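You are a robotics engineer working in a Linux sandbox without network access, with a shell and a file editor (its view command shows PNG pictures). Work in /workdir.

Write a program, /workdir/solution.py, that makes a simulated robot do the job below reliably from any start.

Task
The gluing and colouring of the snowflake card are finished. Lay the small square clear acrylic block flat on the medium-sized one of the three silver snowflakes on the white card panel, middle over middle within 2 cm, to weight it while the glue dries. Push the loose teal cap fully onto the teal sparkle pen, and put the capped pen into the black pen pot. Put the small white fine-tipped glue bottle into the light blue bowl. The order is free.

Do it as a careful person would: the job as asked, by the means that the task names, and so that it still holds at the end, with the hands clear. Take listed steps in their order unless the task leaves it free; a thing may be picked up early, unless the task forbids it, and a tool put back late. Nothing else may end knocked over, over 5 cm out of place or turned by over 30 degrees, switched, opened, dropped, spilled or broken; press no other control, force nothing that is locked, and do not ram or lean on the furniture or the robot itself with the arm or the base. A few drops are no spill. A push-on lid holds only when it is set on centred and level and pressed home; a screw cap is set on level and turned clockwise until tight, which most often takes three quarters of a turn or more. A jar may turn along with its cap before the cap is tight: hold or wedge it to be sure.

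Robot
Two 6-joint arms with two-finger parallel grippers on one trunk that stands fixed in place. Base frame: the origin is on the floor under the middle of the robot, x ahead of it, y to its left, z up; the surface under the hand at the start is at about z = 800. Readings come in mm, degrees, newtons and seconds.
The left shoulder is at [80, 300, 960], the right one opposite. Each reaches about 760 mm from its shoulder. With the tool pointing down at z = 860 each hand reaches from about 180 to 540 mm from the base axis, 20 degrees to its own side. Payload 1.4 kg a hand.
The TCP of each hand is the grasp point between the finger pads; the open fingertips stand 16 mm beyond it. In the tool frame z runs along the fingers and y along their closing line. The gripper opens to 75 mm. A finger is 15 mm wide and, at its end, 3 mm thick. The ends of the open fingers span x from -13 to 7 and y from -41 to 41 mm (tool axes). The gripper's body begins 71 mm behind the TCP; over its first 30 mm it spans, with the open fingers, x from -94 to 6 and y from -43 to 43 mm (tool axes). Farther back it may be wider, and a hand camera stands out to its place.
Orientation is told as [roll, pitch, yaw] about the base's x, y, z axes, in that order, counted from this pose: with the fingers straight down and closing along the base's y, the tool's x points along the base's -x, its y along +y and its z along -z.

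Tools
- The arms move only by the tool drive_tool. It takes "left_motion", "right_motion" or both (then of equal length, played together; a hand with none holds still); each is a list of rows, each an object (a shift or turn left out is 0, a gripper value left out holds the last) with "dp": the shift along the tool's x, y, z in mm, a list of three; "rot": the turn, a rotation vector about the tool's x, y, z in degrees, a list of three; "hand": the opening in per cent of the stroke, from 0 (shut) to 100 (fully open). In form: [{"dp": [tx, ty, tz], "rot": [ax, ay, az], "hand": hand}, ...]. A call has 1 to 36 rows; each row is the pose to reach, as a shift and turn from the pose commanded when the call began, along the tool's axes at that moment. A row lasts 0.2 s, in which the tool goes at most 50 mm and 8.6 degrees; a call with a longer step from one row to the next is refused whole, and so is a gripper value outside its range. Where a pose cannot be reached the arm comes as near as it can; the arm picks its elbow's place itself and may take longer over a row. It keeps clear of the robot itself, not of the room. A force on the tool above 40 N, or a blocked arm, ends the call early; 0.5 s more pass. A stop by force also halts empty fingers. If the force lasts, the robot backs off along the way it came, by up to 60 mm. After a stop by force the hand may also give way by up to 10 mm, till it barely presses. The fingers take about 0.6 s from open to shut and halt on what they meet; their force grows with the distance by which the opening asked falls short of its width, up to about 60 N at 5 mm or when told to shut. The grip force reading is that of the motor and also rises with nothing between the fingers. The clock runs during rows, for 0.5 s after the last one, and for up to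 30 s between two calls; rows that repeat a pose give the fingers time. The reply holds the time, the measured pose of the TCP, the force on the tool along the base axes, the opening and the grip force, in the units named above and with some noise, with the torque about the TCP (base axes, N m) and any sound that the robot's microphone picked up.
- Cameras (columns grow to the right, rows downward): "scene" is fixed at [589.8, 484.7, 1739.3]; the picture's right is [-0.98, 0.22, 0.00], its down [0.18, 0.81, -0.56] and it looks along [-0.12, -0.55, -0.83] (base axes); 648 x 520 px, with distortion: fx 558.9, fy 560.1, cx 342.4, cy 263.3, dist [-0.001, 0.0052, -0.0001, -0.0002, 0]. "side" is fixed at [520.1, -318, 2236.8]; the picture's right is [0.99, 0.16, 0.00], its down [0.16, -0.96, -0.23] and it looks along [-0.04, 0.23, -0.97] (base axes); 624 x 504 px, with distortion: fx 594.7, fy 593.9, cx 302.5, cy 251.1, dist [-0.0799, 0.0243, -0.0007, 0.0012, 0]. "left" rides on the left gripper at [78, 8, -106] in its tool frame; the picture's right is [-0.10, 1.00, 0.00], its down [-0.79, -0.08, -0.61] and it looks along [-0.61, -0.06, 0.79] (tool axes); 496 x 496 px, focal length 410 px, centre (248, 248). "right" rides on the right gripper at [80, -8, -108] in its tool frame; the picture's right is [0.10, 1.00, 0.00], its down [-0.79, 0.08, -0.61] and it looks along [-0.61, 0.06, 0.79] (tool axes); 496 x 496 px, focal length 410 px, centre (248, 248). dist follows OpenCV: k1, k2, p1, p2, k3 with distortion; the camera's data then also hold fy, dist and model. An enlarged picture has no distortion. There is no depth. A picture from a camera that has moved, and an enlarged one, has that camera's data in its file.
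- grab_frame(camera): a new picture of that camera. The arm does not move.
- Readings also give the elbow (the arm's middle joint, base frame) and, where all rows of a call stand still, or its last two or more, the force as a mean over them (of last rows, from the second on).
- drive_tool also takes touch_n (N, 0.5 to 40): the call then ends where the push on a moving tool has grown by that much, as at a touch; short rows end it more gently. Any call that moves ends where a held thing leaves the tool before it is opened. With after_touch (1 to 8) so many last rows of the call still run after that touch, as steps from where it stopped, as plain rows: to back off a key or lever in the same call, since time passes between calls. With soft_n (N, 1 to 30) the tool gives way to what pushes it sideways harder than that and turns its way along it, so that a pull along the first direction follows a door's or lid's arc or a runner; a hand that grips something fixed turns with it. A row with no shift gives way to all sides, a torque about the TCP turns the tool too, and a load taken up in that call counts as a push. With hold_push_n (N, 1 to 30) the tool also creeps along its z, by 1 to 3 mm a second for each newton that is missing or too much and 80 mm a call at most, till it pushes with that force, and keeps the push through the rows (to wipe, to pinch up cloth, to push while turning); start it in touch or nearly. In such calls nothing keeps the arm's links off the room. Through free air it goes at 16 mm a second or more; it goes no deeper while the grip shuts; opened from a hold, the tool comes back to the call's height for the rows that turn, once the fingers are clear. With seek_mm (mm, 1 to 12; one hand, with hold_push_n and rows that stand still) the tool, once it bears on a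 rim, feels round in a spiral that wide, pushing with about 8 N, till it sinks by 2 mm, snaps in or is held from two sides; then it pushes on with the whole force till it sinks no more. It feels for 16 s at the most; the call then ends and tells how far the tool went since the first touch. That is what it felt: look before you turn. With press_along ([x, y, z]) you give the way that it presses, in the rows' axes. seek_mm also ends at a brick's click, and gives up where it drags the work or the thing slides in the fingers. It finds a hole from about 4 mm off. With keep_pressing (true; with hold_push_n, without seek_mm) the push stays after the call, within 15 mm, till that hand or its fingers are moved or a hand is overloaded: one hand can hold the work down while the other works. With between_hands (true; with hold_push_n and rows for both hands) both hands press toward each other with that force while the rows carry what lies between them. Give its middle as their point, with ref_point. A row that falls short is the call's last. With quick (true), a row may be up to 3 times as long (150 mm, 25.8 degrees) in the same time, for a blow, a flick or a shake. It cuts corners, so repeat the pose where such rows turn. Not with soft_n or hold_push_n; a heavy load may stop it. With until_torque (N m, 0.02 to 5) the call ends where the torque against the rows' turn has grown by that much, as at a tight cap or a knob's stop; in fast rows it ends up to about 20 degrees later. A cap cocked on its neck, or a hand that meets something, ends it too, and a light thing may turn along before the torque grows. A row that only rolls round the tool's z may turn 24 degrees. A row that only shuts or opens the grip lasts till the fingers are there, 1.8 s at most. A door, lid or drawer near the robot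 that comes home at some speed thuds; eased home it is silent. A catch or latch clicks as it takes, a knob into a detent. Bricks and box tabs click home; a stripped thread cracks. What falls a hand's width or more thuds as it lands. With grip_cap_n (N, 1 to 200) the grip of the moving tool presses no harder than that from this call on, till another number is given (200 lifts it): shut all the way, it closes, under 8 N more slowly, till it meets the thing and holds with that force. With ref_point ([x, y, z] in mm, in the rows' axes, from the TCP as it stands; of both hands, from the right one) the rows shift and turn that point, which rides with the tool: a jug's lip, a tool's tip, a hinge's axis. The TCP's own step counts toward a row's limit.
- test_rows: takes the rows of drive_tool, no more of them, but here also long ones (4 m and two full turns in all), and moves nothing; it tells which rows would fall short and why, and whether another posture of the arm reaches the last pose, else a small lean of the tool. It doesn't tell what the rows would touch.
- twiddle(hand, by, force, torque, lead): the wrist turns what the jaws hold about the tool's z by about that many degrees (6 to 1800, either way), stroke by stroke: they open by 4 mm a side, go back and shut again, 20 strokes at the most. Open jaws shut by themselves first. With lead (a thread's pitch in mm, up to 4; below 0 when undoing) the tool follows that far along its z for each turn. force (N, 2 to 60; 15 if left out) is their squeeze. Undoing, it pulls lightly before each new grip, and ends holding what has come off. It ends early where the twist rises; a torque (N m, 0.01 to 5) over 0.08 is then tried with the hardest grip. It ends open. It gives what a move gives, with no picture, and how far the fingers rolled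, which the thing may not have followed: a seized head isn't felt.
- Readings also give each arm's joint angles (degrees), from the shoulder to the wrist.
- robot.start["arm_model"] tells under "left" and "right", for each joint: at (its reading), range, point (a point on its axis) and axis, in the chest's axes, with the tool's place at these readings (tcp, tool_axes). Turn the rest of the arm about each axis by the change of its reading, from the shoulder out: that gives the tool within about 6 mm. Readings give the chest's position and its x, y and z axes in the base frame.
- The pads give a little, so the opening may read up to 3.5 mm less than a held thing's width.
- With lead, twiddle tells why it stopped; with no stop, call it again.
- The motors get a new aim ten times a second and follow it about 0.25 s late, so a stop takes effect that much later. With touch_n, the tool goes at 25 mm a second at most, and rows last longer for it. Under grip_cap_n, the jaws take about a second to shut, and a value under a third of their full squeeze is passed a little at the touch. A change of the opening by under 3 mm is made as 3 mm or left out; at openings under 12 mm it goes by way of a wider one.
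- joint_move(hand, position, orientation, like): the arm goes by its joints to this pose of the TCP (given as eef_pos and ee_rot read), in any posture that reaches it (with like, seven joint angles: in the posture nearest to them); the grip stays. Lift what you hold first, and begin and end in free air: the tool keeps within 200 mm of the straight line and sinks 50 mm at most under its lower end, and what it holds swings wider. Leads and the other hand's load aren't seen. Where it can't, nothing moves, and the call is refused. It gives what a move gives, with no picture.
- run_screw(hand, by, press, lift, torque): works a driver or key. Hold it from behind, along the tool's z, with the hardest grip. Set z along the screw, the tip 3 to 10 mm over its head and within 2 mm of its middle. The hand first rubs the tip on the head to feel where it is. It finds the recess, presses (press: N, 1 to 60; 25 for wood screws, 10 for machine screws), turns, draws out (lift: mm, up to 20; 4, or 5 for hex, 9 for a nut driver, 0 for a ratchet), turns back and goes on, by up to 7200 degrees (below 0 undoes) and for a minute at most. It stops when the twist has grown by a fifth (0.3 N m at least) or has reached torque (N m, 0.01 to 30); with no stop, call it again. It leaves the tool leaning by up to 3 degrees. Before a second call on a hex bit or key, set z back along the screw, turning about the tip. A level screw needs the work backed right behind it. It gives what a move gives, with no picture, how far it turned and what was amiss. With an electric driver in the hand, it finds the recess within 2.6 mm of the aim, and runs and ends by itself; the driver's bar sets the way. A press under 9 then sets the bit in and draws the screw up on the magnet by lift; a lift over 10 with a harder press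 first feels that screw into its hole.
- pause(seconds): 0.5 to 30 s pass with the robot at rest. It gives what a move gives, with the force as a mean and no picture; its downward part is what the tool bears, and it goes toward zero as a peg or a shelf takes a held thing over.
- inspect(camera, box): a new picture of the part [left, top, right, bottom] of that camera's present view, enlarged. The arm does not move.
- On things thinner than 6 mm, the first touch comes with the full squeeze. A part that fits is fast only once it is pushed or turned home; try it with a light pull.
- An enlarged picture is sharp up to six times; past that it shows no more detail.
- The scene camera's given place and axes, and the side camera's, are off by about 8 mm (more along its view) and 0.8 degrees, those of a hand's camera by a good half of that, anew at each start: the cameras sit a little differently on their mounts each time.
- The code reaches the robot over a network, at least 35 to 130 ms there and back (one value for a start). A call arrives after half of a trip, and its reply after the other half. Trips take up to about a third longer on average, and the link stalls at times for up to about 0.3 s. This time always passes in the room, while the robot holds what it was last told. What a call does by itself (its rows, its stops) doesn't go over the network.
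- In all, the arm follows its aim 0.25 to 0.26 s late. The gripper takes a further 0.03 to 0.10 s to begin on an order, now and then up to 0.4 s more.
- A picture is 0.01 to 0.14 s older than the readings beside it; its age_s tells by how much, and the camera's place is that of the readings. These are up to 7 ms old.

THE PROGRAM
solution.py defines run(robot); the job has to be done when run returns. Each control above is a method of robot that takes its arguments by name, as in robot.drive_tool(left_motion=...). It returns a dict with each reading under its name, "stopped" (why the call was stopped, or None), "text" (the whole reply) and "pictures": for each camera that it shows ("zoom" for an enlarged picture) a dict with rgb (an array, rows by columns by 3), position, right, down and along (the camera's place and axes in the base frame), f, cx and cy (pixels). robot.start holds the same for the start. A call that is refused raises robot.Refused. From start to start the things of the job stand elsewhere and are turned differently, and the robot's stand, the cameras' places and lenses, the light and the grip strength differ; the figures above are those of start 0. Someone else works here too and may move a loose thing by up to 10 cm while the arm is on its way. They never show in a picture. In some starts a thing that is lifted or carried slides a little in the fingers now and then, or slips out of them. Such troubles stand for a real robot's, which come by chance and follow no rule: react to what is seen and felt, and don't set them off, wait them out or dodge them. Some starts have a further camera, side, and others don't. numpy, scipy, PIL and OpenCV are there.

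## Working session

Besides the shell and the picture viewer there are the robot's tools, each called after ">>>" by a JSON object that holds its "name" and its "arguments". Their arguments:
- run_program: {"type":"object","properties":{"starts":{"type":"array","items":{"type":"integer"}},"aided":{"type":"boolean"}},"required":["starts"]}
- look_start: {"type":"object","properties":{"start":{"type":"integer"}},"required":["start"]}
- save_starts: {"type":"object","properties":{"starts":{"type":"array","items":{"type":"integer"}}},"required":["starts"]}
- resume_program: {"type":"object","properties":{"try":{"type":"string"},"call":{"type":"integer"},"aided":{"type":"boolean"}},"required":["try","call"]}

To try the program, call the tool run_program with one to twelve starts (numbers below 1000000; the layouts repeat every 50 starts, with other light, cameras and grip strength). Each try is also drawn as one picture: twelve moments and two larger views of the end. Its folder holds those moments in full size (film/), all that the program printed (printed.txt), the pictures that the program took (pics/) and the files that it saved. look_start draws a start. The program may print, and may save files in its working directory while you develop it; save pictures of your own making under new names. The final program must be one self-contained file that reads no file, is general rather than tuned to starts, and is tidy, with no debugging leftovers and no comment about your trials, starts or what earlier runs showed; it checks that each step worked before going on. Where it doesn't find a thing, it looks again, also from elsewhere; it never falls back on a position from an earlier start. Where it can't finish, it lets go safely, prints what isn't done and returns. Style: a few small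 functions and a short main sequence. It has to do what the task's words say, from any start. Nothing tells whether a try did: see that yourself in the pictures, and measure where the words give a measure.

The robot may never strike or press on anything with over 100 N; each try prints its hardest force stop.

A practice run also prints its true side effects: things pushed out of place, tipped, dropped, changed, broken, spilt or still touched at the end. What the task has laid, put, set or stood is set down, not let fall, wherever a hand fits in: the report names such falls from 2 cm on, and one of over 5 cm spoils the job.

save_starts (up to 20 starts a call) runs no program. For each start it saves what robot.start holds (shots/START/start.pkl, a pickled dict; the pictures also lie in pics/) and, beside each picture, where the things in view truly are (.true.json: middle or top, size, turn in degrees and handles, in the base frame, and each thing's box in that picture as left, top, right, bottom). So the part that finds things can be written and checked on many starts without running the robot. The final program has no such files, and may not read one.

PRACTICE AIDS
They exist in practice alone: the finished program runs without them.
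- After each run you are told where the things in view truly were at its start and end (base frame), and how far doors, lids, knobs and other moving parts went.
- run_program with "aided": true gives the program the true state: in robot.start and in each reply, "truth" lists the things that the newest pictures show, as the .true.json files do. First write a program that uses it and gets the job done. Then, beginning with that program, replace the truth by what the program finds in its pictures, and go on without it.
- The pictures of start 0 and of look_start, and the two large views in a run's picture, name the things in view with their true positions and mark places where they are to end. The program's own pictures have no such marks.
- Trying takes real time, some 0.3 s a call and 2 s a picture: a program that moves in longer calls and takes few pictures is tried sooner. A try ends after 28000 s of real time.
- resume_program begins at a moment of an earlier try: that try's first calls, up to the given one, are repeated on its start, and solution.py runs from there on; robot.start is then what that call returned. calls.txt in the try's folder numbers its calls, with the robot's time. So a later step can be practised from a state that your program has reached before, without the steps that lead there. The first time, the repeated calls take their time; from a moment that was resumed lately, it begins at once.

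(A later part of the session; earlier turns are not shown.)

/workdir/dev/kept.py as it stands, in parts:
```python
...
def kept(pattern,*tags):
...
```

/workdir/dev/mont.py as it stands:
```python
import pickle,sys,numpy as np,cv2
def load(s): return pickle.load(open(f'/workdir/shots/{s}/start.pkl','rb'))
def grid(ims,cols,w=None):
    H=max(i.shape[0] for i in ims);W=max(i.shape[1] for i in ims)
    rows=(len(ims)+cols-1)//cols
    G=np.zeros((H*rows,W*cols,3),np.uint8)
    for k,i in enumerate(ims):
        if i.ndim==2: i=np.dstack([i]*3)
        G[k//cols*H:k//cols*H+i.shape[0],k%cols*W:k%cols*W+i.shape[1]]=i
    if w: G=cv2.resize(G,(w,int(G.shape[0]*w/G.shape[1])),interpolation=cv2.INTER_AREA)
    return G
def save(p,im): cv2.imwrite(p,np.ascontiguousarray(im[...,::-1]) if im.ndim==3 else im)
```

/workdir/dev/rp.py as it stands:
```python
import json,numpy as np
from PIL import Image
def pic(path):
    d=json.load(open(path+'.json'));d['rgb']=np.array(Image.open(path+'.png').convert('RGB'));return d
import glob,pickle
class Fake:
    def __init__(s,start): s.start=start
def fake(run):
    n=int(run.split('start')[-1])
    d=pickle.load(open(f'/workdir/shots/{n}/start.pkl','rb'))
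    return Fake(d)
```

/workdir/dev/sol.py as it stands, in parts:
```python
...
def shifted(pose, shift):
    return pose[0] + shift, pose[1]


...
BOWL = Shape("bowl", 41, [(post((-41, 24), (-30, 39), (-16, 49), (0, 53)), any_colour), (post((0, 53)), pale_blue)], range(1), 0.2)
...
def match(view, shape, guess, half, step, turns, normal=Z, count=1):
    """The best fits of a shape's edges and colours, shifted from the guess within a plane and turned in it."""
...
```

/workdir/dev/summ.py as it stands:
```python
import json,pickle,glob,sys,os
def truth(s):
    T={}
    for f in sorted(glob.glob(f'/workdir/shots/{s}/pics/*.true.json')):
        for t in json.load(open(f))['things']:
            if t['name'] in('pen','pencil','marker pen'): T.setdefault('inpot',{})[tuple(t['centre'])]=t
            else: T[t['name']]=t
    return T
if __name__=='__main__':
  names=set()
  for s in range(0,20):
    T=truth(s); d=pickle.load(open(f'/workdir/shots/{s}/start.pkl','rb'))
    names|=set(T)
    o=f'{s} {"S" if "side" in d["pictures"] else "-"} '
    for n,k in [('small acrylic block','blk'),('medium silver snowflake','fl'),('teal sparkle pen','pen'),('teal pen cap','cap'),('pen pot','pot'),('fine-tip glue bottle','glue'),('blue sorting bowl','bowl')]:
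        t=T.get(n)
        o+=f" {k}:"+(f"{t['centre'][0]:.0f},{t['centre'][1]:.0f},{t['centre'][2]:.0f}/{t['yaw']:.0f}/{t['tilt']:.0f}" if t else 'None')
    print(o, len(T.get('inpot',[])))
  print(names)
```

View /workdir/v/k20.png

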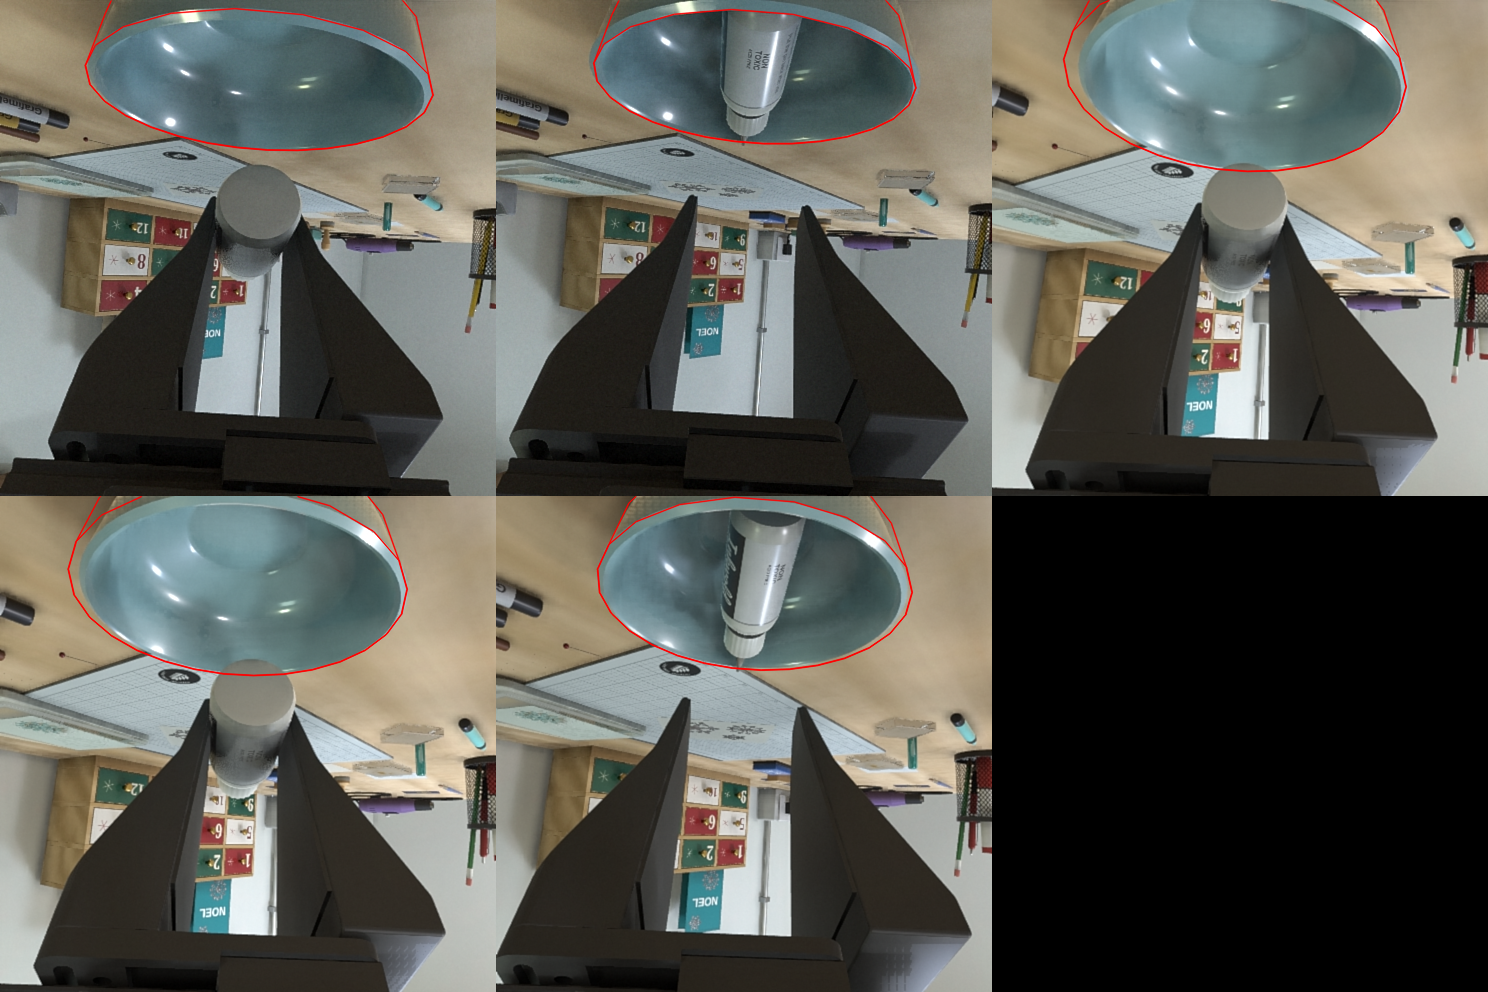

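```bash
cd /workdir/dev; cat > k25.py <<'EOF'
from kept import *
for run,tag,vs,T,name,pose in kept('03*','confirm','confirm!'):
    if name!='bowl': continue
    v=vs[0];out=[]
    for st in (1,2,3):
        a=match(v,BOWL,pose,24,1.5*st,[0])[0];a=match(v,BOWL,a.pose,14,st,[0])[0]
        far=[]
        for d in (55*X,-55*X,55*Y,-55*Y):
            f=match(v,BOWL,shifted(pose,d),12,st,[0])[0];far.append(f.score)
        out.append(f'{a.score:.2f} ({max(far):.2f}) {(a.pose[0]-pose[0])[:2]}')
    print(run[4:],*out)
EOF
timeout 300 python3 k25.py
```

```text
start10 0.50 (0.01) [-3.  -2.5] 0.45 (0.03) [-3. -3.] 0.39 (0.03) [-4.5 -4.5]
start11 0.34 (0.05) [-0.5 -1.5] 0.34 (0.10) [ 0. -1.] 0.30 (0.10) [ 0.  -1.5]
start14 0.46 (0.01) [-5.5 -4.5] 0.32 (0.04) [-4. -3.] 0.28 (0.05) [-6.  -4.5]
start15 0.41 (0.01) [-4.5  1.5] 0.36 (0.01) [-4.  2.] 0.32 (0.01) [-4.5  3. ]
start16 0.40 (0.01) [-1.5 -1.5] 0.39 (0.02) [-1. -1.] 0.35 (0.02) [-1.5  0. ]
start17 0.21 (0.01) [-3.5 -6. ] 0.21 (0.01) [-5. -6.] 0.25 (0.01) [-4.5 -6. ]
start10 0.42 (0.01) [-4. -2.] 0.43 (0.03) [-3. -3.] 0.40 (0.04) [-4.5 -4.5]
start10 0.48 (0.02) [-1.5 -1.5] 0.41 (0.03) [-2. -3.] 0.41 (0.04) [ 0.  -1.5]
start11 0.37 (0.05) [-2.5 -3. ] 0.37 (0.08) [-3. -3.] 0.34 (0.08) [-1.5 -4.5]
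start11 0.26 (0.04) [-1.  -1.5] 0.26 (0.07) [ 0. -1.] 0.22 (0.08) [ 0.  -1.5]
start18 0.08 (0.01) [-4.5 -9. ] 0.10 (0.01) [-4. -9.] 0.11 (0.01) [-4.5 -9. ]
start18 0.16 (0.01) [-3.5 -7. ] 0.18 (0.01) [-3. -6.] 0.13 (0.01) [-4.5 -9. ]
start18 0.22 (0.01) [-2.5 -7. ] 0.23 (0.02) [-1. -6.] 0.21 (0.01) [-1.5 -6. ]
start19 0.41 (0.04) [ 1.5 -2.5] 0.34 (0.04) [ 2. -1.] 0.31 (0.05) [ 3.  -1.5]
start19 0.38 (0.01) [ 3.  -2.5] 0.36 (0.01) [ 3. -1.] 0.28 (0.01) [ 1.5 -3. ]
start20 0.42 (0.01) [-4.5 -3. ] 0.39 (0.03) [-4. -3.] 0.35 (0.02) [-6.  -4.5]
start20 0.41 (0.01) [-4.5 -3. ] 0.37 (0.02) [-3. -3.] 0.31 (0.03) [-4.5 -4.5]
start21 0.26 (0.01) [-3. -3.] 0.26 (0.01) [-3. -3.] 0.27 (0.01) [-1.5 -4.5]
start21 0.32 (0.01) [-2.5 -1.5] 0.31 (0.01) [-3. -1.] 0.29 (0.01) [-1.5 -3. ]
```

```bash
cd /workdir; wc -l src/*.py; cat dev/build.sh; cat src/00_head.py src/10_geometry.py src/20_pictures.py src/25_things.py
```

```text
   26 src/00_head.py
  110 src/10_geometry.py
  143 src/20_pictures.py
  207 src/25_things.py
  254 src/30_arm.py
   75 src/40_calib.py
  126 src/50_bench.py
  257 src/60_handling.py
  276 src/70_pen.py
   43 src/80_main.py
 1517 total
#!/bin/bash
# build.sh [extra]: concatenates the parts (plus a dev main) into solution.py
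cd /workdir; cat src/[0-9]*.py > dev/sol.py; cp dev/sol.py solution.py
[ -n "$1" ] && cat dev/devlog.py dev/$1 >> solution.py
python3 -m py_compile solution.py
python3 dev/lint.py solution.py
"""Weight the snowflake with the block, cap the teal pen and pot it, put the glue in the bowl.

Lengths are in mm and angles in degrees, in the base frame. A pose is (position, tool axes).
"""
from contextlib import suppress
from dataclasses import dataclass, replace
from functools import lru_cache
from itertools import islice, product

import cv2
import numpy as np
from scipy import ndimage, signal
from scipy.optimize import least_squares
from scipy.spatial.distance import cdist
from scipy.spatial.transform import Rotation

X, Y, Z = np.eye(3)
TABLE, MAT, CARD = 800.0, 803.0, 804.0
GRID_PITCH = 25.4
MAT_MIDDLE, MAT_HALF = np.array([47.0, -14.0, 0.0]), np.array([159.0, 216.0])  # from the snowflake


class Trouble(Exception):
    """A step did not work out."""


# ---------------------------------------------------------------- geometry

SIDES = {"left": 1, "right": -1}
TOOL_DOWN = np.diag([-1.0, 1.0, -1.0])
LINKS = np.array([264.0, 252.24, 74.0])
FOREARM_BEND = 13.76
WRIST_TO_TCP = np.array([44.0, 0.0, 166.3])
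JOINT_MIN = np.array([-148, -88, 2, -88, 2, -118])
JOINT_MAX = np.array([173, 118, 175, 88, 178, 118])
JOINT_STIFFNESS = np.array([80, 80, 80, 10, 10, 10])  # N m per radian


def unit(v):
    return v / np.linalg.norm(v)


def turn(vector):
    return cv2.Rodrigues(np.radians(vector, dtype=float))[0]


def turn_vector(matrix):
    return Rotation.from_matrix(matrix).as_rotvec(degrees=True)


def level(heading):
    return np.array([np.cos(np.radians(heading)), np.sin(np.radians(heading)), 0.0])


def bearing(v):
    return np.degrees(np.arctan2(v[1], v[0]))


def attitude(heading, pitch, roll=0.0):
    """Tool axes with the fingers pointing along heading, pitch degrees below level."""
    return turn(Z * heading) @ turn(Y * (pitch - 90)) @ turn(Z * roll) @ TOOL_DOWN


def compose(a, b):
    return a[0] + a[1] @ b[0], a[1] @ b[1]


def inverse(pose):
    return -pose[1].T @ pose[0], pose[1].T


def nudge(pose, step):
    """The pose after a shift and turn (six numbers) along its own axes."""
    return compose(pose, (step[:3], turn(step[3:])))


def difference(a, b):
    """The step that nudges pose a onto pose b."""
    shift, axes = compose(inverse(a), b)
    return np.r_[shift, turn_vector(axes)]


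def shifted(pose, shift):
    return pose[0] + shift, pose[1]


def placed(pose, points):
    return points @ pose[1].T + pose[0]


def turn_onto(a, b):
    """The shortest turn that takes direction a to direction b."""
    return Rotation.align_vectors([b], [a])[0].as_matrix()


def link_angles(q):
    return np.radians([q[1], q[1] + q[2] - FOREARM_BEND, q[1] + q[2] + q[3]])


def arm_points(side, q):
    """Elbow, wrist pitch joint and wrist yaw joint."""
    angles = link_angles(q)
    out, up = 20 + np.cumsum(LINKS * np.sin(angles)), np.cumsum(LINKS * np.cos(angles))
    return [60, 300 * side, 960] + np.outer(out, level(-side * q[0])) + np.outer(up, Z)


def forward(side, q):
    wrist = turn(Y * (q[1] + q[2] + q[3] - 180)) @ turn(X * side * (q[4] - 90)) @ turn(Z * side * q[5])
    axes = turn(Z * -side * q[0]) @ wrist @ TOOL_DOWN
    return arm_points(side, q)[2] + axes @ WRIST_TO_TCP, axes


def solve_joints(side, pose):
    """Joint angles for a pose, and the room (mm or degrees) left to the nearest limit."""
    wrist = pose[0] - pose[1] @ WRIST_TO_TCP - [60, 300 * side, 960]
    swing = bearing(wrist)
    local = turn(Z * -swing) @ pose[1] @ TOOL_DOWN
    pitch, yaw, roll = bearing(local[::-2, 2]), -np.degrees(np.arcsin(local[1, 2])), bearing(local[1, 1::-1])
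    out = np.hypot(*wrist[:2]) - 20 + LINKS[2] * np.sin(np.radians(pitch))
    up = wrist[2] + LINKS[2] * np.cos(np.radians(pitch))
    a, b, span = LINKS[0], LINKS[1], np.hypot(out, up)
    bend = np.arccos(np.clip((span**2 - a**2 - b**2) / (2 * a * b), -1, 1))
    shoulder = np.degrees(np.arctan2(out, up) - np.arctan2(b * np.sin(bend), a + b * np.cos(bend)))
    elbow = np.degrees(bend) + FOREARM_BEND
    q = np.array([-side * swing, shoulder, elbow, pitch + 180 - shoulder - elbow,
                  90 + side * yaw, side * roll])
    return q, min(a + b - span, *(q - JOINT_MIN), *(JOINT_MAX - q))


def yielding(side, pose, force):
    """How far, in degrees, each soft joint gives under a force at the TCP."""
    q = solve_joints(side, pose)[0]
    levers = np.array([forward(side, q + step)[0] - forward(side, q - step)[0] for step in 0.5 * np.eye(6)])
    return np.degrees(np.degrees(levers) / 1000 @ force / JOINT_STIFFNESS)


# ---------------------------------------------------------------- pictures

def camera_pose(picture):
    axes = np.array([picture["right"], picture["down"], picture["along"]], float)
    return np.array(picture["position"], float), Rotation.from_matrix(axes.T).as_matrix()


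@dataclass
class View:
    """A picture with its camera's corrected pose and its colour for the grey of the mat."""
    picture: dict
    pose: tuple
    grey: np.ndarray

    def nudged(self, step):
        return View(self.picture, nudge(self.pose, step), self.grey)

    def project(self, points):
        local = (points - self.pose[0]) @ self.pose[1]
        depth = np.maximum(local[..., 2], 1.0)
        x, y, p = local[..., 0] / depth, local[..., 1] / depth, self.picture
        k1, k2, p1, p2, k3 = p.get("dist", np.zeros(5))
        r2 = x * x + y * y
        gain = 1 + r2 * (k1 + r2 * (k2 + r2 * k3))
        u = x * gain + 2 * p1 * x * y + p2 * (r2 + 2 * x * x)
        v = y * gain + 2 * p2 * x * y + p1 * (r2 + 2 * y * y)
        return np.stack([p["cx"] + p["f"] * u, p["cy"] + p.get("fy", p["f"]) * v], axis=-1)

    def sample(self, points):
        """Log colours, relative to the mat, at a grid of points, and which of them are in view."""
        rgb = self.picture["rgb"]
        pixels = (self.project(points) - 0.5).astype(np.float32)
        seen = ((pixels > 0) & (pixels < np.array(rgb.shape[1::-1]) - 1)).all(axis=-1)
        colour = cv2.remap(np.ascontiguousarray(rgb), pixels[..., 0], pixels[..., 1],
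                           cv2.INTER_LINEAR, borderMode=cv2.BORDER_REPLICATE)
        return np.log((colour + 8.0) / (self.grey + 8.0)).astype(np.float32), seen


def patch(middle, half, step, along=X, across=Y):
    """A grid of points in a plane: columns run along the first direction, rows along the second."""
    u, v = (np.arange(-round(h / step), round(h / step) + 1) * step for h in np.broadcast_to(half, 2))
    return middle + u[None, :, None] * along + v[:, None, None] * across


def at_height(point, z):
    return np.array([point[0], point[1], z], float)


def teal(colour):
    return colour[..., 1] - colour[..., 0]


def peak(score):
    return np.unravel_index(np.argmax(score), score.shape)


def averaged(image, kernel):
    return signal.fftconvolve(image, kernel / abs(kernel).sum(), "same")


def find_flake(view, near, half):
    """The medium silver snowflake: untinted spokes all round, out to 25 mm, then bare card."""
    points = patch(at_height(near, CARD), half, 1.0)
    colour, seen = view.sample(points)
    light = np.clip(160 + 50 * colour.mean(axis=2), 0, 255)
    ink = np.clip((light - cv2.medianBlur(light.astype(np.uint8), 41)) / 50, -0.2, 0.2) * seen
    y, x = np.mgrid[-31:32, -31:32]
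    radius = np.hypot(x, y)
    disc, ring = (radius > 9) & (radius < 25), (radius > 27) & (radius < 31)
    star = disc * np.exp(12j * np.arctan2(y, x))
    spokes = np.maximum(abs(averaged(ink, star)), abs(averaged(abs(ink), star)))
    inside, beyond = averaged(abs(ink), disc) + 0.01, averaged(abs(ink), ring)
    tint = averaged(teal(colour), disc) - averaged(teal(colour), ring)
    score = spokes / np.sqrt(inside) * np.clip(1.3 - beyond / inside, 0, 1) * np.clip(1.5 - 30 * tint, 0, 1)
    return points[peak(score)], score.max()


def grid_crossings(view, near):
    """Where the heavy lines of the mat's inch grid seem to cross."""
    points = patch(at_height(near, MAT), 200, 0.5)
    colour, seen = view.sample(points)
    light = colour.mean(axis=2)
    ridges = [ndimage.gaussian_filter(light, sigma, order=order)
              for sigma, order in (((2.0, 9), (2, 0)), ((9, 2.0), (0, 2)))]
    score = np.minimum(*ridges) * ndimage.minimum_filter(seen, 25)
    return points[(score == ndimage.maximum_filter(score, 61)) & (score > 0.001)]


def fit_lattice(points):
    """The mapping from the points to grid cells that most of them agree with, and those points."""
    best = None, np.zeros(len(points), bool)
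    seeds = points[np.argsort(np.linalg.norm(points - np.median(points, axis=0), axis=1))[:20]]
    for seed, pitch in product(seeds, GRID_PITCH * np.array([0.8, 0.9, 1, 1.12, 1.25, 1.4])):
        mapping = np.vstack([np.c_[np.eye(2), -seed] / pitch, Z])
        for reach, slack in ((1.8, 0.2), (2.8, 0.15), (4, 0.1), (6, 0.08), (16, 0.06), (16, 0.04)):
            cells = cv2.perspectiveTransform(points[None], mapping)[0]
            good = (abs(cells - cells.round()).max(axis=1) < slack) & (np.linalg.norm(cells, axis=1) < reach)
            if good.sum() < 6 or min(np.ptp(cells[good].round(), axis=0)) < 1:
                break
            if reach < 4:
                mapping[:2] = np.linalg.lstsq(np.c_[points[good], np.ones(good.sum())], cells[good].round(), rcond=None)[0].T
            else:
                mapping = cv2.findHomography(points[good], cells[good].round())[0]
            if mapping is None:
                break
        else:
            best = max(best, (mapping, good), key=lambda fit: fit[1].sum())
    return best


def pose_over_mat(view, near):
    """The camera's pose in the axes of the mat's grid, counted from the snowflake, or None."""
    crossings = grid_crossings(view, near)
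    mapping, good = fit_lattice(crossings[:, :2]) if len(crossings) else (None, [])
    if sum(good) < 20:
        return None
    cells = cv2.perspectiveTransform(np.vstack([near, crossings[good]])[None, :, :2], mapping)[0]
    marks = at_height(near, MAT) + np.c_[(cells[1:].round() - cells[0]) * GRID_PITCH, np.zeros(sum(good))]
    pixels = view.project(crossings[good])
    fit = least_squares(lambda step: (view.nudged(step).project(marks) - pixels).ravel(),
                        np.zeros(6), loss="soft_l1", f_scale=0.5)
    flake, score = find_flake(view.nudged(fit.x), near, 110)
    return shifted(nudge(view.pose, fit.x), -flake) if score > 0.06 else None


def mat_colour(view, flake):
    colour, seen = view.sample(patch(at_height(flake, MAT), 90, 3.0))
    return np.exp(np.median(colour[seen], axis=0)) * (view.grey + 8) - 8


def fingertip_pixels(pictures):
    """The tips of the open fingers, which alone stay dark in all of a hand camera's pictures."""
    light = np.max([p["rgb"] for p in pictures], axis=(0, 3)).astype(np.float32)
    tips = []
    for left in (90, 290):
        window = cv2.GaussianBlur(light, (0, 0), 0.8)[160:320, left:left + 120]
        limit = (np.percentile(window[-30:], 15) + np.median(window[:25])) / 2
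        labels = ndimage.label(window < limit)[0]
        rows, columns = np.nonzero(labels == np.argmax(np.bincount(labels[-1])[1:]) + 1)
        tips.append([left + columns[rows <= rows.min() + 3].mean() + 0.5, 160 + rows.min()])
    return np.array(tips)


# ---------------------------------------------------------------- the things and how they look

def ramp(value, low, high):
    return np.clip((value - low) / (high - low), 0, 1)


def vivid(colour):
    return ramp(teal(colour), 0.12, 0.32) * ramp(abs(colour[..., 2] - colour[..., 1] + 0.06), 0.28, 0.14)


def shade(colour):
    """How much darker than most of its surroundings a colour is."""
    light = colour.mean(axis=2)
    return np.percentile(light, 70) - light


def dull(colour):
    return 1 - vivid(colour)


def black(colour):
    return ramp(shade(colour), 0.15, 0.7) * dull(colour)


def red(colour):
    return ramp(-teal(colour), 0.4, 0.8)


def white(colour):
    neutral = ramp(abs(colour[..., 0] - colour[..., 2] - 0.02), 0.26, 0.1) * ramp(teal(colour), 0.15, 0.05)
    return neutral * ramp(colour.mean(axis=2), -0.9, -0.6)


def pale_blue(colour):
    return ramp(abs(teal(colour) - 0.19), 0.18, 0.06)


def clear(colour):
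    return ramp(teal(colour), 0.2, 0.1) * ramp(colour.mean(axis=2), -1.2, -0.9)


def any_colour(colour):
    return np.ones(colour.shape[:2])


def rod(*rings):
    """Points of a round body along x, from (x, radius) pairs."""
    return np.array([x * X + np.roll(radius * level(a), 1) for x, radius in rings for a in range(0, 360, 15)])


def post(*rings):
    """The same, along z."""
    return np.roll(rod(*rings), -1, axis=1)


def slab(half, *heights):
    return np.array(list(product((-half, half), (-half, half), heights)), float)


@dataclass(eq=False)
class Shape:
    """Convex parts, each with a test of its colour, round an origin so high over the table."""
    name: str
    height: float
    parts: list
    turns: range  # the headings in which it looks different
    enough: float  # the score from which it counts as seen
    squeeze: float = 30  # newtons

    def points(self):
        return np.vstack([points for points, _ in self.parts])

    def width(self):
        return np.ptp(self.points()[:, 1])


PEN_BUTT, PEN_SHOULDER, PEN_TIP, CAP_HALF, PEN_WIDTH = -70.0, 36.5, 70.0, 20.0, 11.0
BARREL = [(rod((PEN_BUTT, 5.3), (-54, 5.5)), black), (rod((-54, 5.5), (20.5, 5.5)), vivid),
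          (rod((20.5, 5.5), (35.5, 5.5)), black)]
NIB = [(rod((35.5, 5.5), (PEN_SHOULDER, 5.5)), vivid), (rod((PEN_SHOULDER, 3.3), (53, 3.1), (PEN_TIP, 0.2)), vivid)]
SLEEVE = rod((-CAP_HALF, 4.5), (1.5 - CAP_HALF, 5.3), (CAP_HALF, 5.3))  # its mouth is toward +x
PEN = Shape("pen", 5.5, BARREL + NIB, range(0, 360, 5), 0.3)
PEN_POINT = Shape("pen", 5.5, [(rod((-5, 5.5), (20.5, 5.5)), vivid), BARREL[2], *NIB], range(1), 0.15)
CAPPED_PEN = Shape("pen", 5.5, BARREL + [((PEN_SHOULDER + CAP_HALF) * X - SLEEVE, vivid)], range(0, 360, 5), 0.3)
CAP = Shape("cap", 5.3, [(SLEEVE, vivid), (rod((CAP_HALF, 3.7)), any_colour)], range(0, 360, 12), 0.3, 35)
STANDING_CAP = Shape("cap", CAP_HALF, [(SLEEVE @ turn(Y * 90).T, vivid)], range(1), 0.3, 35)
BOTTLE = Shape("glue bottle", 12, [(rod((-27, 12), (20, 12), (27, 7)), white), (rod((27, 9), (41, 9)), white),
                                   (rod((41, 3.5), (60, 0.8)), any_colour)], range(0, 360, 10), 0.2, 12)
BLOCK = Shape("block", 5, [(slab(23.6, -5, 5), clear), (slab(23.6, 5), clear)], range(0, 90, 6), 0.2)
BOWL = Shape("bowl", 41, [(post((-41, 24), (-30, 39), (-16, 49), (0, 53)), any_colour), (post((0, 53)), pale_blue)], range(1), 0.2)
POT = Shape("pen pot", 98, [(post((-98, 40), (0, 40)), black), (post((-98, 40), (-93, 40)), black),
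                            (post((0, 40)), any_colour)], range(1), 0.1)
MARKER = Shape("marker", 138, [(post((-6, 9), (0, 9)), red), (post((0, 9)), red)], range(1), 0.1)


@dataclass(eq=False)
class Sighting:
    shape: Shape
    pose: tuple
    score: float = 0.0

    def posts(self):
        """Upright cylinders (x, y, radius, top) that cover it."""
        if self.shape is POT:
            return np.array([[*self.pose[0][:2], 48, TABLE + 178]])
        points = self.shape.points()
        radius, top = points[:, 1].max(), self.pose[0][2] + points[:, 2].max()
        if self.shape is BLOCK:
            middles, radius = slab(16, 0) * [1, 1, 0], 10
            middles = np.vstack([middles, middles * X, middles * Y])
        else:
            middles = np.linspace(points[:, 0].min() + radius, points[:, 0].max() - radius, 12)[:, None] * X
        return np.array([[x, y, radius, top] for x, y, _ in placed(self.pose, middles)])


def edge_field(image):
    """Each pixel's edge direction, as the cosine and sine of twice its angle, faded where it is weak."""
    dx, dy = (ndimage.gaussian_filter(image, (1.1, 1.1, 0), order=order) for order in ((0, 1, 0), (1, 0, 0)))
    field = np.dstack([(dx * dx - dy * dy).sum(axis=2), (2 * dx * dy).sum(axis=2)])
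    return field / ((dx * dx + dy * dy).sum(axis=2, keepdims=True) + 0.035**2)


def silhouettes(shape, pose, eye, plane):
    """The parts' outlines, as cast from the eye on the plane through the pose, the farthest first."""
    outlines = []
    for points, test in shape.parts:
        rays = placed(pose, points) - eye
        cast = eye + rays * ((pose[0] - eye) @ plane[2] / (rays @ plane[2]))[:, None] - pose[0]
        outlines.append((np.linalg.norm(rays.mean(axis=0)), cast @ plane[:2].T, test))
    return [outline[1:] for outline in sorted(outlines, key=lambda outline: -outline[0])]


def drawn(outlines, reach, step):
    """A picture of the outlines with one channel for each."""
    labels = np.zeros(2 * (2 * reach[::-1] + 1), np.uint8)
    for label, (points, _) in enumerate(outlines, 1):
        corners = np.rint(16 * (2 * (points / step + reach) + 0.5)).astype(np.int32)
        cv2.fillConvexPoly(labels, cv2.convexHull(corners), label, shift=4)
    return np.dstack([cv2.resize(np.float32(labels == label), None, fx=0.5, fy=0.5, interpolation=cv2.INTER_AREA)
                      for label in range(1, len(outlines) + 1)])


def match(view, shape, guess, half, step, turns, normal=Z, count=1):
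    """The best fits of a shape's edges and colours, shifted from the guess within a plane and turned in it."""
    across = unit(np.cross(normal, guess[1][:, 0]))
    plane = np.array([np.cross(across, normal), across, normal])
    options = [turn(normal * angle) @ guess[1] for angle in turns]
    outlines = [silhouettes(shape, (guess[0], axes), view.pose[0], plane) for axes in options]
    reach = np.max([abs(points).max(axis=0) for parts in outlines for points, _ in parts], axis=0)
    reach = (np.minimum(reach, 400) / step).astype(int) + 5
    places = patch(guess[0], half, step, *plane[:2])
    colour, seen = view.sample(patch(guess[0], (reach + np.array(places.shape[1::-1]) // 2) * step, step, *plane[:2]))
    edges = edge_field(colour) * seen[..., None]
    likeness = {test: np.float32(np.where(seen, test(colour), 0.9)) for _, test in shape.parts}
    scores, drawn_edges = [], []
    for parts in outlines:
        drawing = drawn(parts, reach, step)
        lines = edge_field(0.3 * drawing)
        score = cv2.matchTemplate(edges, lines / np.linalg.norm(lines, axis=2).sum(), cv2.TM_CCORR)
        for test, image in likeness.items():
            area = drawing[..., [test is own for _, own in parts]].sum(axis=2)
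            if area.sum() > 1:
                score *= cv2.matchTemplate(image, area / area.sum(), cv2.TM_CCORR)
        scores.append(score)
        drawn_edges.append(lines)
    best, which, found = np.max(scores, axis=0), np.argmax(scores, axis=0), []
    for _ in range(count):
        at = peak(best)
        whole = evenness(edges[at[0]:, at[1]:], drawn_edges[which[at]])
        found.append(Sighting(shape, (places[at], options[which[at]]), best[at] * whole))
        best[np.linalg.norm(places - places[at], axis=2) < 30] = 0
    return found


def evenness(edges, lines):
    """Near 1 if all four quarters of the drawn lines are seen alike, near 0 if one is missing."""
    weight = np.linalg.norm(lines, axis=2)
    agreement = (edges[:len(lines), :lines.shape[1]] * lines).sum(axis=2)
    (row, column), (rows, columns) = ndimage.center_of_mass(weight), np.indices(weight.shape)
    quarter = (2 * (rows > row) + (columns > column)).ravel()
    shares = np.bincount(quarter, agreement.ravel()) / (np.bincount(quarter, weight.ravel()) + 1e-3)
    return np.sqrt(np.clip(shares.min() / max(shares.mean(), 1e-3), 0.05, 1))


def on_table(shape, point, heading=0.0):
    return at_height(point, TABLE + shape.height), turn(Z * heading)


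def refine(view, sighting):
    turns = np.arange(-7, 8) if len(sighting.shape.turns) > 1 else [0]
    closer = match(view, sighting.shape, sighting.pose, 14, 1.0, turns)[0]
    final = match(view, closer.shape, closer.pose, 3, 0.5, np.multiply(turns, 0.25))[0]
    return Sighting(closer.shape, final.pose, closer.score)


def triangulate(views, shape, pose):
    """The pose of a pen or cap in the air, fitted in turn to views from two sides, and each view's score."""
    shape = replace(shape, parts=[(points, dull if test is black else test) for points, test in shape.parts])
    for half, step, angle in ((14, 0.7, 2.5), (7, 0.45, 1.0), (7, 0.35, 0.3)):
        scores = []
        for view in views:
            found = match(view, shape, pose, half, step, angle * np.arange(-4, 5), unit(view.pose[0] - pose[0]))[0]
            pose = found.pose
            scores.append(found.score)
    return pose, scores
```

```bash
cd /workdir; cat src/30_arm.py src/40_calib.py
```

```text
# ---------------------------------------------------------------- the arms

FULL_OPENING = 75.0
FINGERTIPS = np.array([[6.0, -39.0, 16.0], [6.0, 39.0, 16.0]])
TRUNK = np.array([[0, y, 135, 905] for y in range(-400, 401, 50)], float)
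TABLE_TOP = np.array([[500, 0, 2000, TABLE + 5]])
EMPTY_WAITS = [(290, 340, 1090, 0)]  # x, y, z and heading of the left hand
LOADED_WAITS = [(440, 220, 1130, 0), (430, 40, 1100, -35), (440, 480, 1130, 25)]


@lru_cache
def hand_points(opening):
    """Points all over the hand and its camera, in tool axes."""
    points = []
    for z in range(16, -57, -12):
        for x in np.linspace(7, max(-94, -5 - 1.05 * (16 - z) - 1.3 * max(0, -27 - z)), 8):
            points += [(x, s * (opening / 2 + t), z) for s in (-1, 1) for t in (0, 3 + 0.3 * (16 - z))]
    points += product(np.linspace(-94, 6, 8), np.linspace(-45, 45, 7), (-71, -86, -101))
    points += [(-44, 0, z) + 33 * level(a) for z in range(-120, -201, -20) for a in range(0, 360, 30)]
    points += [(x, y, -120) for x in range(-10, 80, 10) for y in (-10, 10)]
    points += [(89 + x, y, z - 120) for x, z in ((17, 2), (-17, -2), (2, -17), (-2, 17)) for y in (-22, 0, 22)]
    return np.array(points, float)


def gap_to(balls, posts):
    """The least gap between balls (x, y, z, radius) and upright cylinders (x, y, radius, top)."""
    beside = cdist(balls[:, :2], posts[:, :2]) - posts[:, 2]
    return (np.maximum(beside, balls[:, 2:3] - posts[:, 3]) - balls[:, 3:]).min()


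def gap_between(balls, others):
    return (cdist(balls[:, :3], others[:, :3]) - balls[:, 3:] - others[:, 3]).min()


def as_row(step):
    return {"dp": list(step[:3]), "rot": list(step[3:])}


def eased(count):
    t = np.arange(1, count + 1) / count
    return t * t * (3 - 2 * t)


class Arm:
    """One arm, worked in true poses: its readings are corrected by what calibration found."""

    def __init__(self, robot, name, readings):
        self.robot, self.name, self.side, self.readings = robot, name, SIDES[name], readings
        self.mount = compose(inverse(self.read_pose()), camera_pose(robot.start["pictures"][name]))
        self.home = self.read_pose()
        self.errors = np.zeros(24)  # joint offsets, sag, the offsets of tool and camera, and a shift
        self.grey = np.full(3, 170.0)
        self.held = None  # what it holds, with its pose in tool axes
        self.partner = None

    def read_pose(self):
        axes = Rotation.from_euler("xyz", self.readings[self.name + "_ee_rot"], degrees=True).as_matrix()
        return np.array(self.readings[self.name + "_eef_pos"], float), axes @ TOOL_DOWN

    def to_true(self, read):
        """Each joint is off by its own offset, by sag, and by its share, to first order, of a fixed shift."""
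        q, behind, ahead = (solve_joints(self.side, shifted(read, t * self.errors[21:]))[0] for t in (0, -0.01, 0.01))
        levers = np.array([[1, 0.6, 0.25], [0, 1, 0.4], [0, 0, 1]]) @ np.sin(link_angles(q))
        bend = np.sin(np.radians(min(q[2] - FOREARM_BEND, 90))) ** 2
        share = 50 * (ahead - behind) * bend / (bend + 0.009)
        bent = q + self.errors[:6] + np.r_[0, self.errors[6:9] * levers, 0, 0] + share
        tool = compose(read, compose(inverse(forward(self.side, q)), forward(self.side, bent)))
        return nudge(tool, self.errors[9:15])

    def aim(self, true):
        """The pose that is read at a true one, and the room to the arm's limits, less if it is not quite met."""
        q, room = solve_joints(self.side, true)
        read, tries = shifted(forward(self.side, q - self.errors[:6]), -self.errors[21:]), []
        while len(tries) < 7 and (len(tries) < 2 or tries[-1][0] > 0.1):
            rest = compose(inverse(self.to_true(read)), true)
            tries.append((np.linalg.norm(rest[0]), compose(read, rest)))
            read = tries[-1][1]
        miss, read = min(tries, key=lambda attempt: attempt[0])
        return read, min(room, solve_joints(self.side, read)[1] - 5 * miss)

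    def to_read(self, true):
        return self.aim(true)[0]

    def pose(self):
        return self.to_true(self.read_pose())

    def opening(self):
        return self.readings[self.name + "_grip_width"]

    def room(self, pose):
        return self.aim(pose)[1]

    def corrected(self, picture):
        tool = self.to_true(compose(camera_pose(picture), inverse(self.mount)))
        return compose(tool, nudge(self.mount, self.errors[15:21]))

    def holding(self):
        """The pose of what it holds."""
        return compose(self.pose(), self.held.pose)

    def carrying(self, pose):
        """The hand's pose that puts what it holds at this pose."""
        return compose(pose, inverse(self.held.pose))

    def check_hold(self):
        if self.held and self.opening() < self.held.shape.width() - 5:
            name, self.held = self.held.shape.name, None
            raise Trouble(f"the {self.name} hand has lost the {name}")

    def balls(self, pose, opening=None):
        """Balls that cover the forearm, the hand and what it holds."""
        points = hand_points(round(self.opening() if opening is None else opening))
        if self.held:
            points = np.vstack([points, placed(self.held.pose, self.held.shape.points()[::3])])
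        elbow, wrist, joint = arm_points(self.side, solve_joints(self.side, pose)[0])
        outward = np.cross(joint - wrist, np.cross(Z, joint - [60, 300 * self.side, 0]))
        links = np.vstack([np.linspace(elbow, wrist, 8), joint, joint - 65 * unit(outward)])
        return np.vstack([np.c_[placed(pose, points), np.zeros(len(points))], np.c_[links, np.full(len(links), 42)]])

    def clearance(self, pose, posts, opening=None):
        return gap_to(self.balls(pose, opening), np.vstack([TRUNK, posts]))

    def drive(self, steps, **options):
        """Run rows, given as steps from the present aim. A stop of the call is Trouble."""
        self.call([as_row(step) for step in steps], **options)
        if self.readings["stopped"]:
            raise Trouble(f"{self.name} hand: {self.readings['stopped']}")
        self.check_hold()

    def call(self, rows, **options):
        self.readings.update(self.robot.drive_tool(**{self.name + "_motion": rows}, **options))

    def grip(self, opening, force=200):
        self.call([{"hand": min(100.0, 100 * opening / FULL_OPENING)}], grip_cap_n=force)

    def step(self, goal, speed=60):
        """One straight move from where the hand is read to be, which also takes out its lag."""
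        step = difference(self.read_pose(), self.to_read(goal))
        rows = max(np.linalg.norm(step[:3]) / (0.2 * speed), np.linalg.norm(step[3:]) / 4)
        self.drive([step * t for t in eased(min(int(rows) + 1, 36))])

    def shift(self, vector, speed=25):
        """Move the aim without turning it, which leaves the wrist's friction undisturbed."""
        rows = int(np.linalg.norm(vector) / (0.2 * speed)) + 2
        self.drive([np.r_[vector @ self.pose()[1] * t, 0, 0, 0] for t in eased(rows)])

    def settle(self, goal, within=1.2, tries=5):
        for _ in range(tries):
            miss = difference(self.pose(), goal)
            if np.linalg.norm(miss[:3]) < within and np.linalg.norm(miss[3:]) < 0.5 * within:
                break
            self.step(goal)

    def slide(self, goal, stops=(0.3, 0.7, 1.0), speed=60):
        """Go along a straight line, coming back onto it at each stop."""
        start = self.pose()
        for t in stops:
            self.step(nudge(start, difference(start, goal) * t), speed)

    def joint_path(self, poses):
        joints = [solve_joints(self.side, self.to_read(pose))[0] for pose in poses]
        return np.vstack([np.linspace(a, b, int(abs(b - a).max() / 2.5) + 2) for a, b in zip(joints, joints[1:])])

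    def route(self, goal, posts):
        """A joint path to the goal that keeps off the posts, the table and the other arm, rising only as needed."""
        if self.room(goal) < 0:
            raise Trouble(f"the {self.name} hand does not reach so far")
        start, routes = self.pose(), []
        other = self.partner.balls(self.partner.pose())
        groups = [TRUNK, TABLE_TOP, *posts[:, None]]

        def gaps(pose):
            balls = self.balls(pose)
            return np.array([gap_between(balls, other), *(gap_to(balls, group) for group in groups)])

        wanted = np.minimum(25, np.minimum(gaps(start), gaps(goal)) - 3)
        for first, last in sorted(product((0, 50, 110, 180, 260), repeat=2), key=sum):
            path = self.joint_path([start, self.raised(start, first), self.raised(goal, last), goal])
            least = np.min([gaps(self.to_true(forward(self.side, q))) for q in path], axis=0)
            if (least >= wanted).all():
                return path
            routes.append((least[least < wanted].min(), path))
        gap, path = max(routes, key=lambda route: route[0])
        if gap < 5:
            raise Trouble(f"the {self.name} hand finds no free way")
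        return path

    def raised(self, pose, height):
        """The pose so much higher, its fingers swung forward as far as the arm needs for that."""
        hinge = level(bearing(pose[0] - [60, 300 * self.side, 0]) - 90)
        options = [(pose[0] + Z * height, turn(hinge * swing) @ pose[1]) for swing in range(0, 50, 10)]
        return next((option for option in options if height and self.room(option) > 3), pose)

    def travel(self, goal, posts):
        """Follow a free route, slowly where the arm is stretched, and let the hand come to rest."""
        path = self.route(goal, posts)
        poses = [forward(self.side, q) for q in path]
        legs = np.array([difference(a, b) for a, b in zip(poses, poses[1:])])
        stretch = 1 / np.sin(np.radians(np.clip(path[:, 2] - FOREARM_BEND, 18, 90)))
        spans = np.linalg.norm(legs[:, :3], axis=1) / 30, np.linalg.norm(legs[:, 3:], axis=1) / 5, 15 * abs(np.diff(stretch))
        clock = np.cumsum(np.r_[0, np.max(spans, axis=0) + 1e-3])
        places = np.interp(eased(int(clock[-1]) + 2) * clock[-1], clock, np.arange(len(clock)))
        rows = [nudge(poses[int(t)], legs[min(int(t), len(legs) - 1)] * (t % 1)) for t in places] + 6 * poses[-1:]
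        base = self.read_pose()
        for first in range(0, len(rows), 36):
            self.drive([difference(base, row) for row in rows[first:first + 36]])
            base = rows[first:first + 36][-1]
        self.settle(goal, within=4, tries=2)

    def park(self, posts, *sights):
        """Wait out of the way and clear of these lines of sight; with a load, well over the table."""
        options = [(np.array([x, y * self.side, z]), attitude(heading * self.side, 55))
                   for x, y, z, heading in (LOADED_WAITS if self.held else EMPTY_WAITS)]
        avoided = np.vstack([self.partner.balls(self.partner.pose()), *sights])
        pose = max(options, key=lambda pose: min(gap_between(self.balls(pose), avoided), 20))
        if np.linalg.norm(self.pose()[0] - pose[0]) > 15:
            self.travel(pose, posts)

    def view(self, picture):
        return View(picture, self.corrected(picture), self.grey)


class FixedCamera:
    """A camera in the room, with the correction to its given pose."""

    def __init__(self, robot, name):
        self.robot, self.name = robot, name
        self.error, self.grey = np.zeros(6), np.full(3, 170.0)

    def view(self, picture):
        return View(picture, nudge(camera_pose(picture), self.error), self.grey)

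    def sight(self, thing):
        """Balls that fill its line of sight to a thing."""
        eye = self.robot.start["pictures"][self.name]["position"]
        return np.linspace([*thing.pose[0], thing.shape.width() / 2 + 20], [*eye, 0], 60)


def look(camera, points=None):
    """A new view from an arm's or a fixed camera, enlarged to show the points if any are given."""
    robot, name = camera.robot, camera.name
    if points is None:
        return camera.view(robot.grab_frame(camera=name)["pictures"][name])
    whole = camera.view(robot.start["pictures"][name])
    if isinstance(camera, Arm):
        whole.pose = compose(camera.pose(), nudge(camera.mount, camera.errors[15:21]))
    size = np.array(whole.picture["rgb"].shape[1::-1])
    pixels = whole.project(np.reshape(points, (-1, 3))).clip(0, size)
    half = size * np.clip((np.ptp(pixels, axis=0) / size).max(), 1 / 6, 1) / 2
    middle = np.clip((pixels.min(axis=0) + pixels.max(axis=0)) / 2, half, size - half)
    box = [int(round(v)) for v in (*(middle - half), *(middle + half))]
    return camera.view(robot.inspect(camera=name, box=box)["pictures"]["zoom"])


# ---------------------------------------------------------------- calibration

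ERROR_SPREAD = np.r_[0.3, 0.4, 0.5, 4, 3, 4, [0.3] * 3, [1.2] * 3, 0.3, 0.3, 0.8, 4, 4, 7, [0.3] * 3, [30] * 3]
VIEW_SPREAD = np.r_[np.full(3, 1.0), np.full(3, 0.15)]


def viewpoints(arm, target, posts):
    """Free poses, each as unlike the earlier ones as can be, whose camera looks down on the target."""
    ahead, options = bearing(target - [60, 300 * arm.side, 0]), []
    for swing, pitch, roll, aside, distance in product(range(-60, 61, 20), (45, 55, 65, 75, 85), range(-90, 91, 30),
                                                       (-0.3, 0, 0.3), (220, 280, 340, 400)):
        axes = attitude(ahead + swing, pitch, roll)
        sight = axes @ arm.mount[1] @ unit(np.array([aside, -0.36, 1]))
        pose = target - distance * sight - axes @ arm.mount[0], axes
        if sight[2] < -0.45 and pose[0][2] > TABLE + 85:
            q, room = solve_joints(arm.side, pose)
            if room > 6:
                options.append((pose, q))
    joints = np.array([q for _, q in options]) * [2, 1, 1, 1, 1.5, 0.7]
    novelty = 1000 - np.linalg.norm(joints - joints.mean(axis=0), axis=1)
    while novelty.max() > 0:
        best = np.argmax(novelty)
        if arm.clearance(options[best][0], posts) > 40:
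            yield options[best][0]
            novelty = np.minimum(novelty, np.linalg.norm(joints - joints[best], axis=1))
        novelty[best] = 0


def survey_mat(arm, flake, posts):
    """Pictures of the mat from varied postures, each with the camera's pose over the mat."""
    pictures, sightings = [], []
    for pose in islice(viewpoints(arm, flake, posts), 14):
        arm.travel(pose, posts)
        view = look(arm)
        pictures.append(view.picture)
        over_mat = pose_over_mat(view, flake)
        if over_mat is not None:
            sightings.append((view.picture, over_mat))
            arm.grey = mat_colour(view, flake)
        if len(sightings) == 6:
            break
    arm.park(posts)
    if len(sightings) < 3:
        raise Trouble(f"the {arm.name} camera does not make out the mat")
    return sightings, fingertip_pixels(pictures)


def calibrate(arms, surveys, flake):
    """Fit each arm's errors so that its camera poses agree with the mat. Gives the mat's pose."""

    def misfit(x):
        mat, parts = (at_height(x, CARD), turn(Z * x[2])), [x[2:3] / 1.0]
        for arm, (sightings, tips), errors in zip(arms, surveys, x[3:].reshape(len(arms), -1)):
            arm.errors = errors
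            own_view = View(sightings[0][0], nudge(arm.mount, errors[15:21]), arm.grey)
            parts += [errors / ERROR_SPREAD, (arm.to_true(arm.home)[0] - arm.home[0]) / 2]
            parts += [(own_view.project(FINGERTIPS) - tips).ravel()]
            parts += [difference(arm.corrected(picture), compose(mat, over_mat)) / VIEW_SPREAD
                      for picture, over_mat in sightings]
        return np.concatenate(parts)

    x = least_squares(misfit, np.r_[flake[:2], np.zeros(1 + len(arms) * len(ERROR_SPREAD))]).x
    x = least_squares(misfit, x, loss="soft_l1", f_scale=2).x
    misfit(x)
    return at_height(x, CARD), turn(Z * x[2])


def calibrate_fixed(camera, mat):
    view = look(camera, patch(mat[0], 200, 200))
    over_mat = pose_over_mat(view, mat[0])
    if over_mat is not None:
        camera.error = difference(camera_pose(view.picture), compose(mat, over_mat))
    camera.grey = mat_colour(view, mat[0])
```

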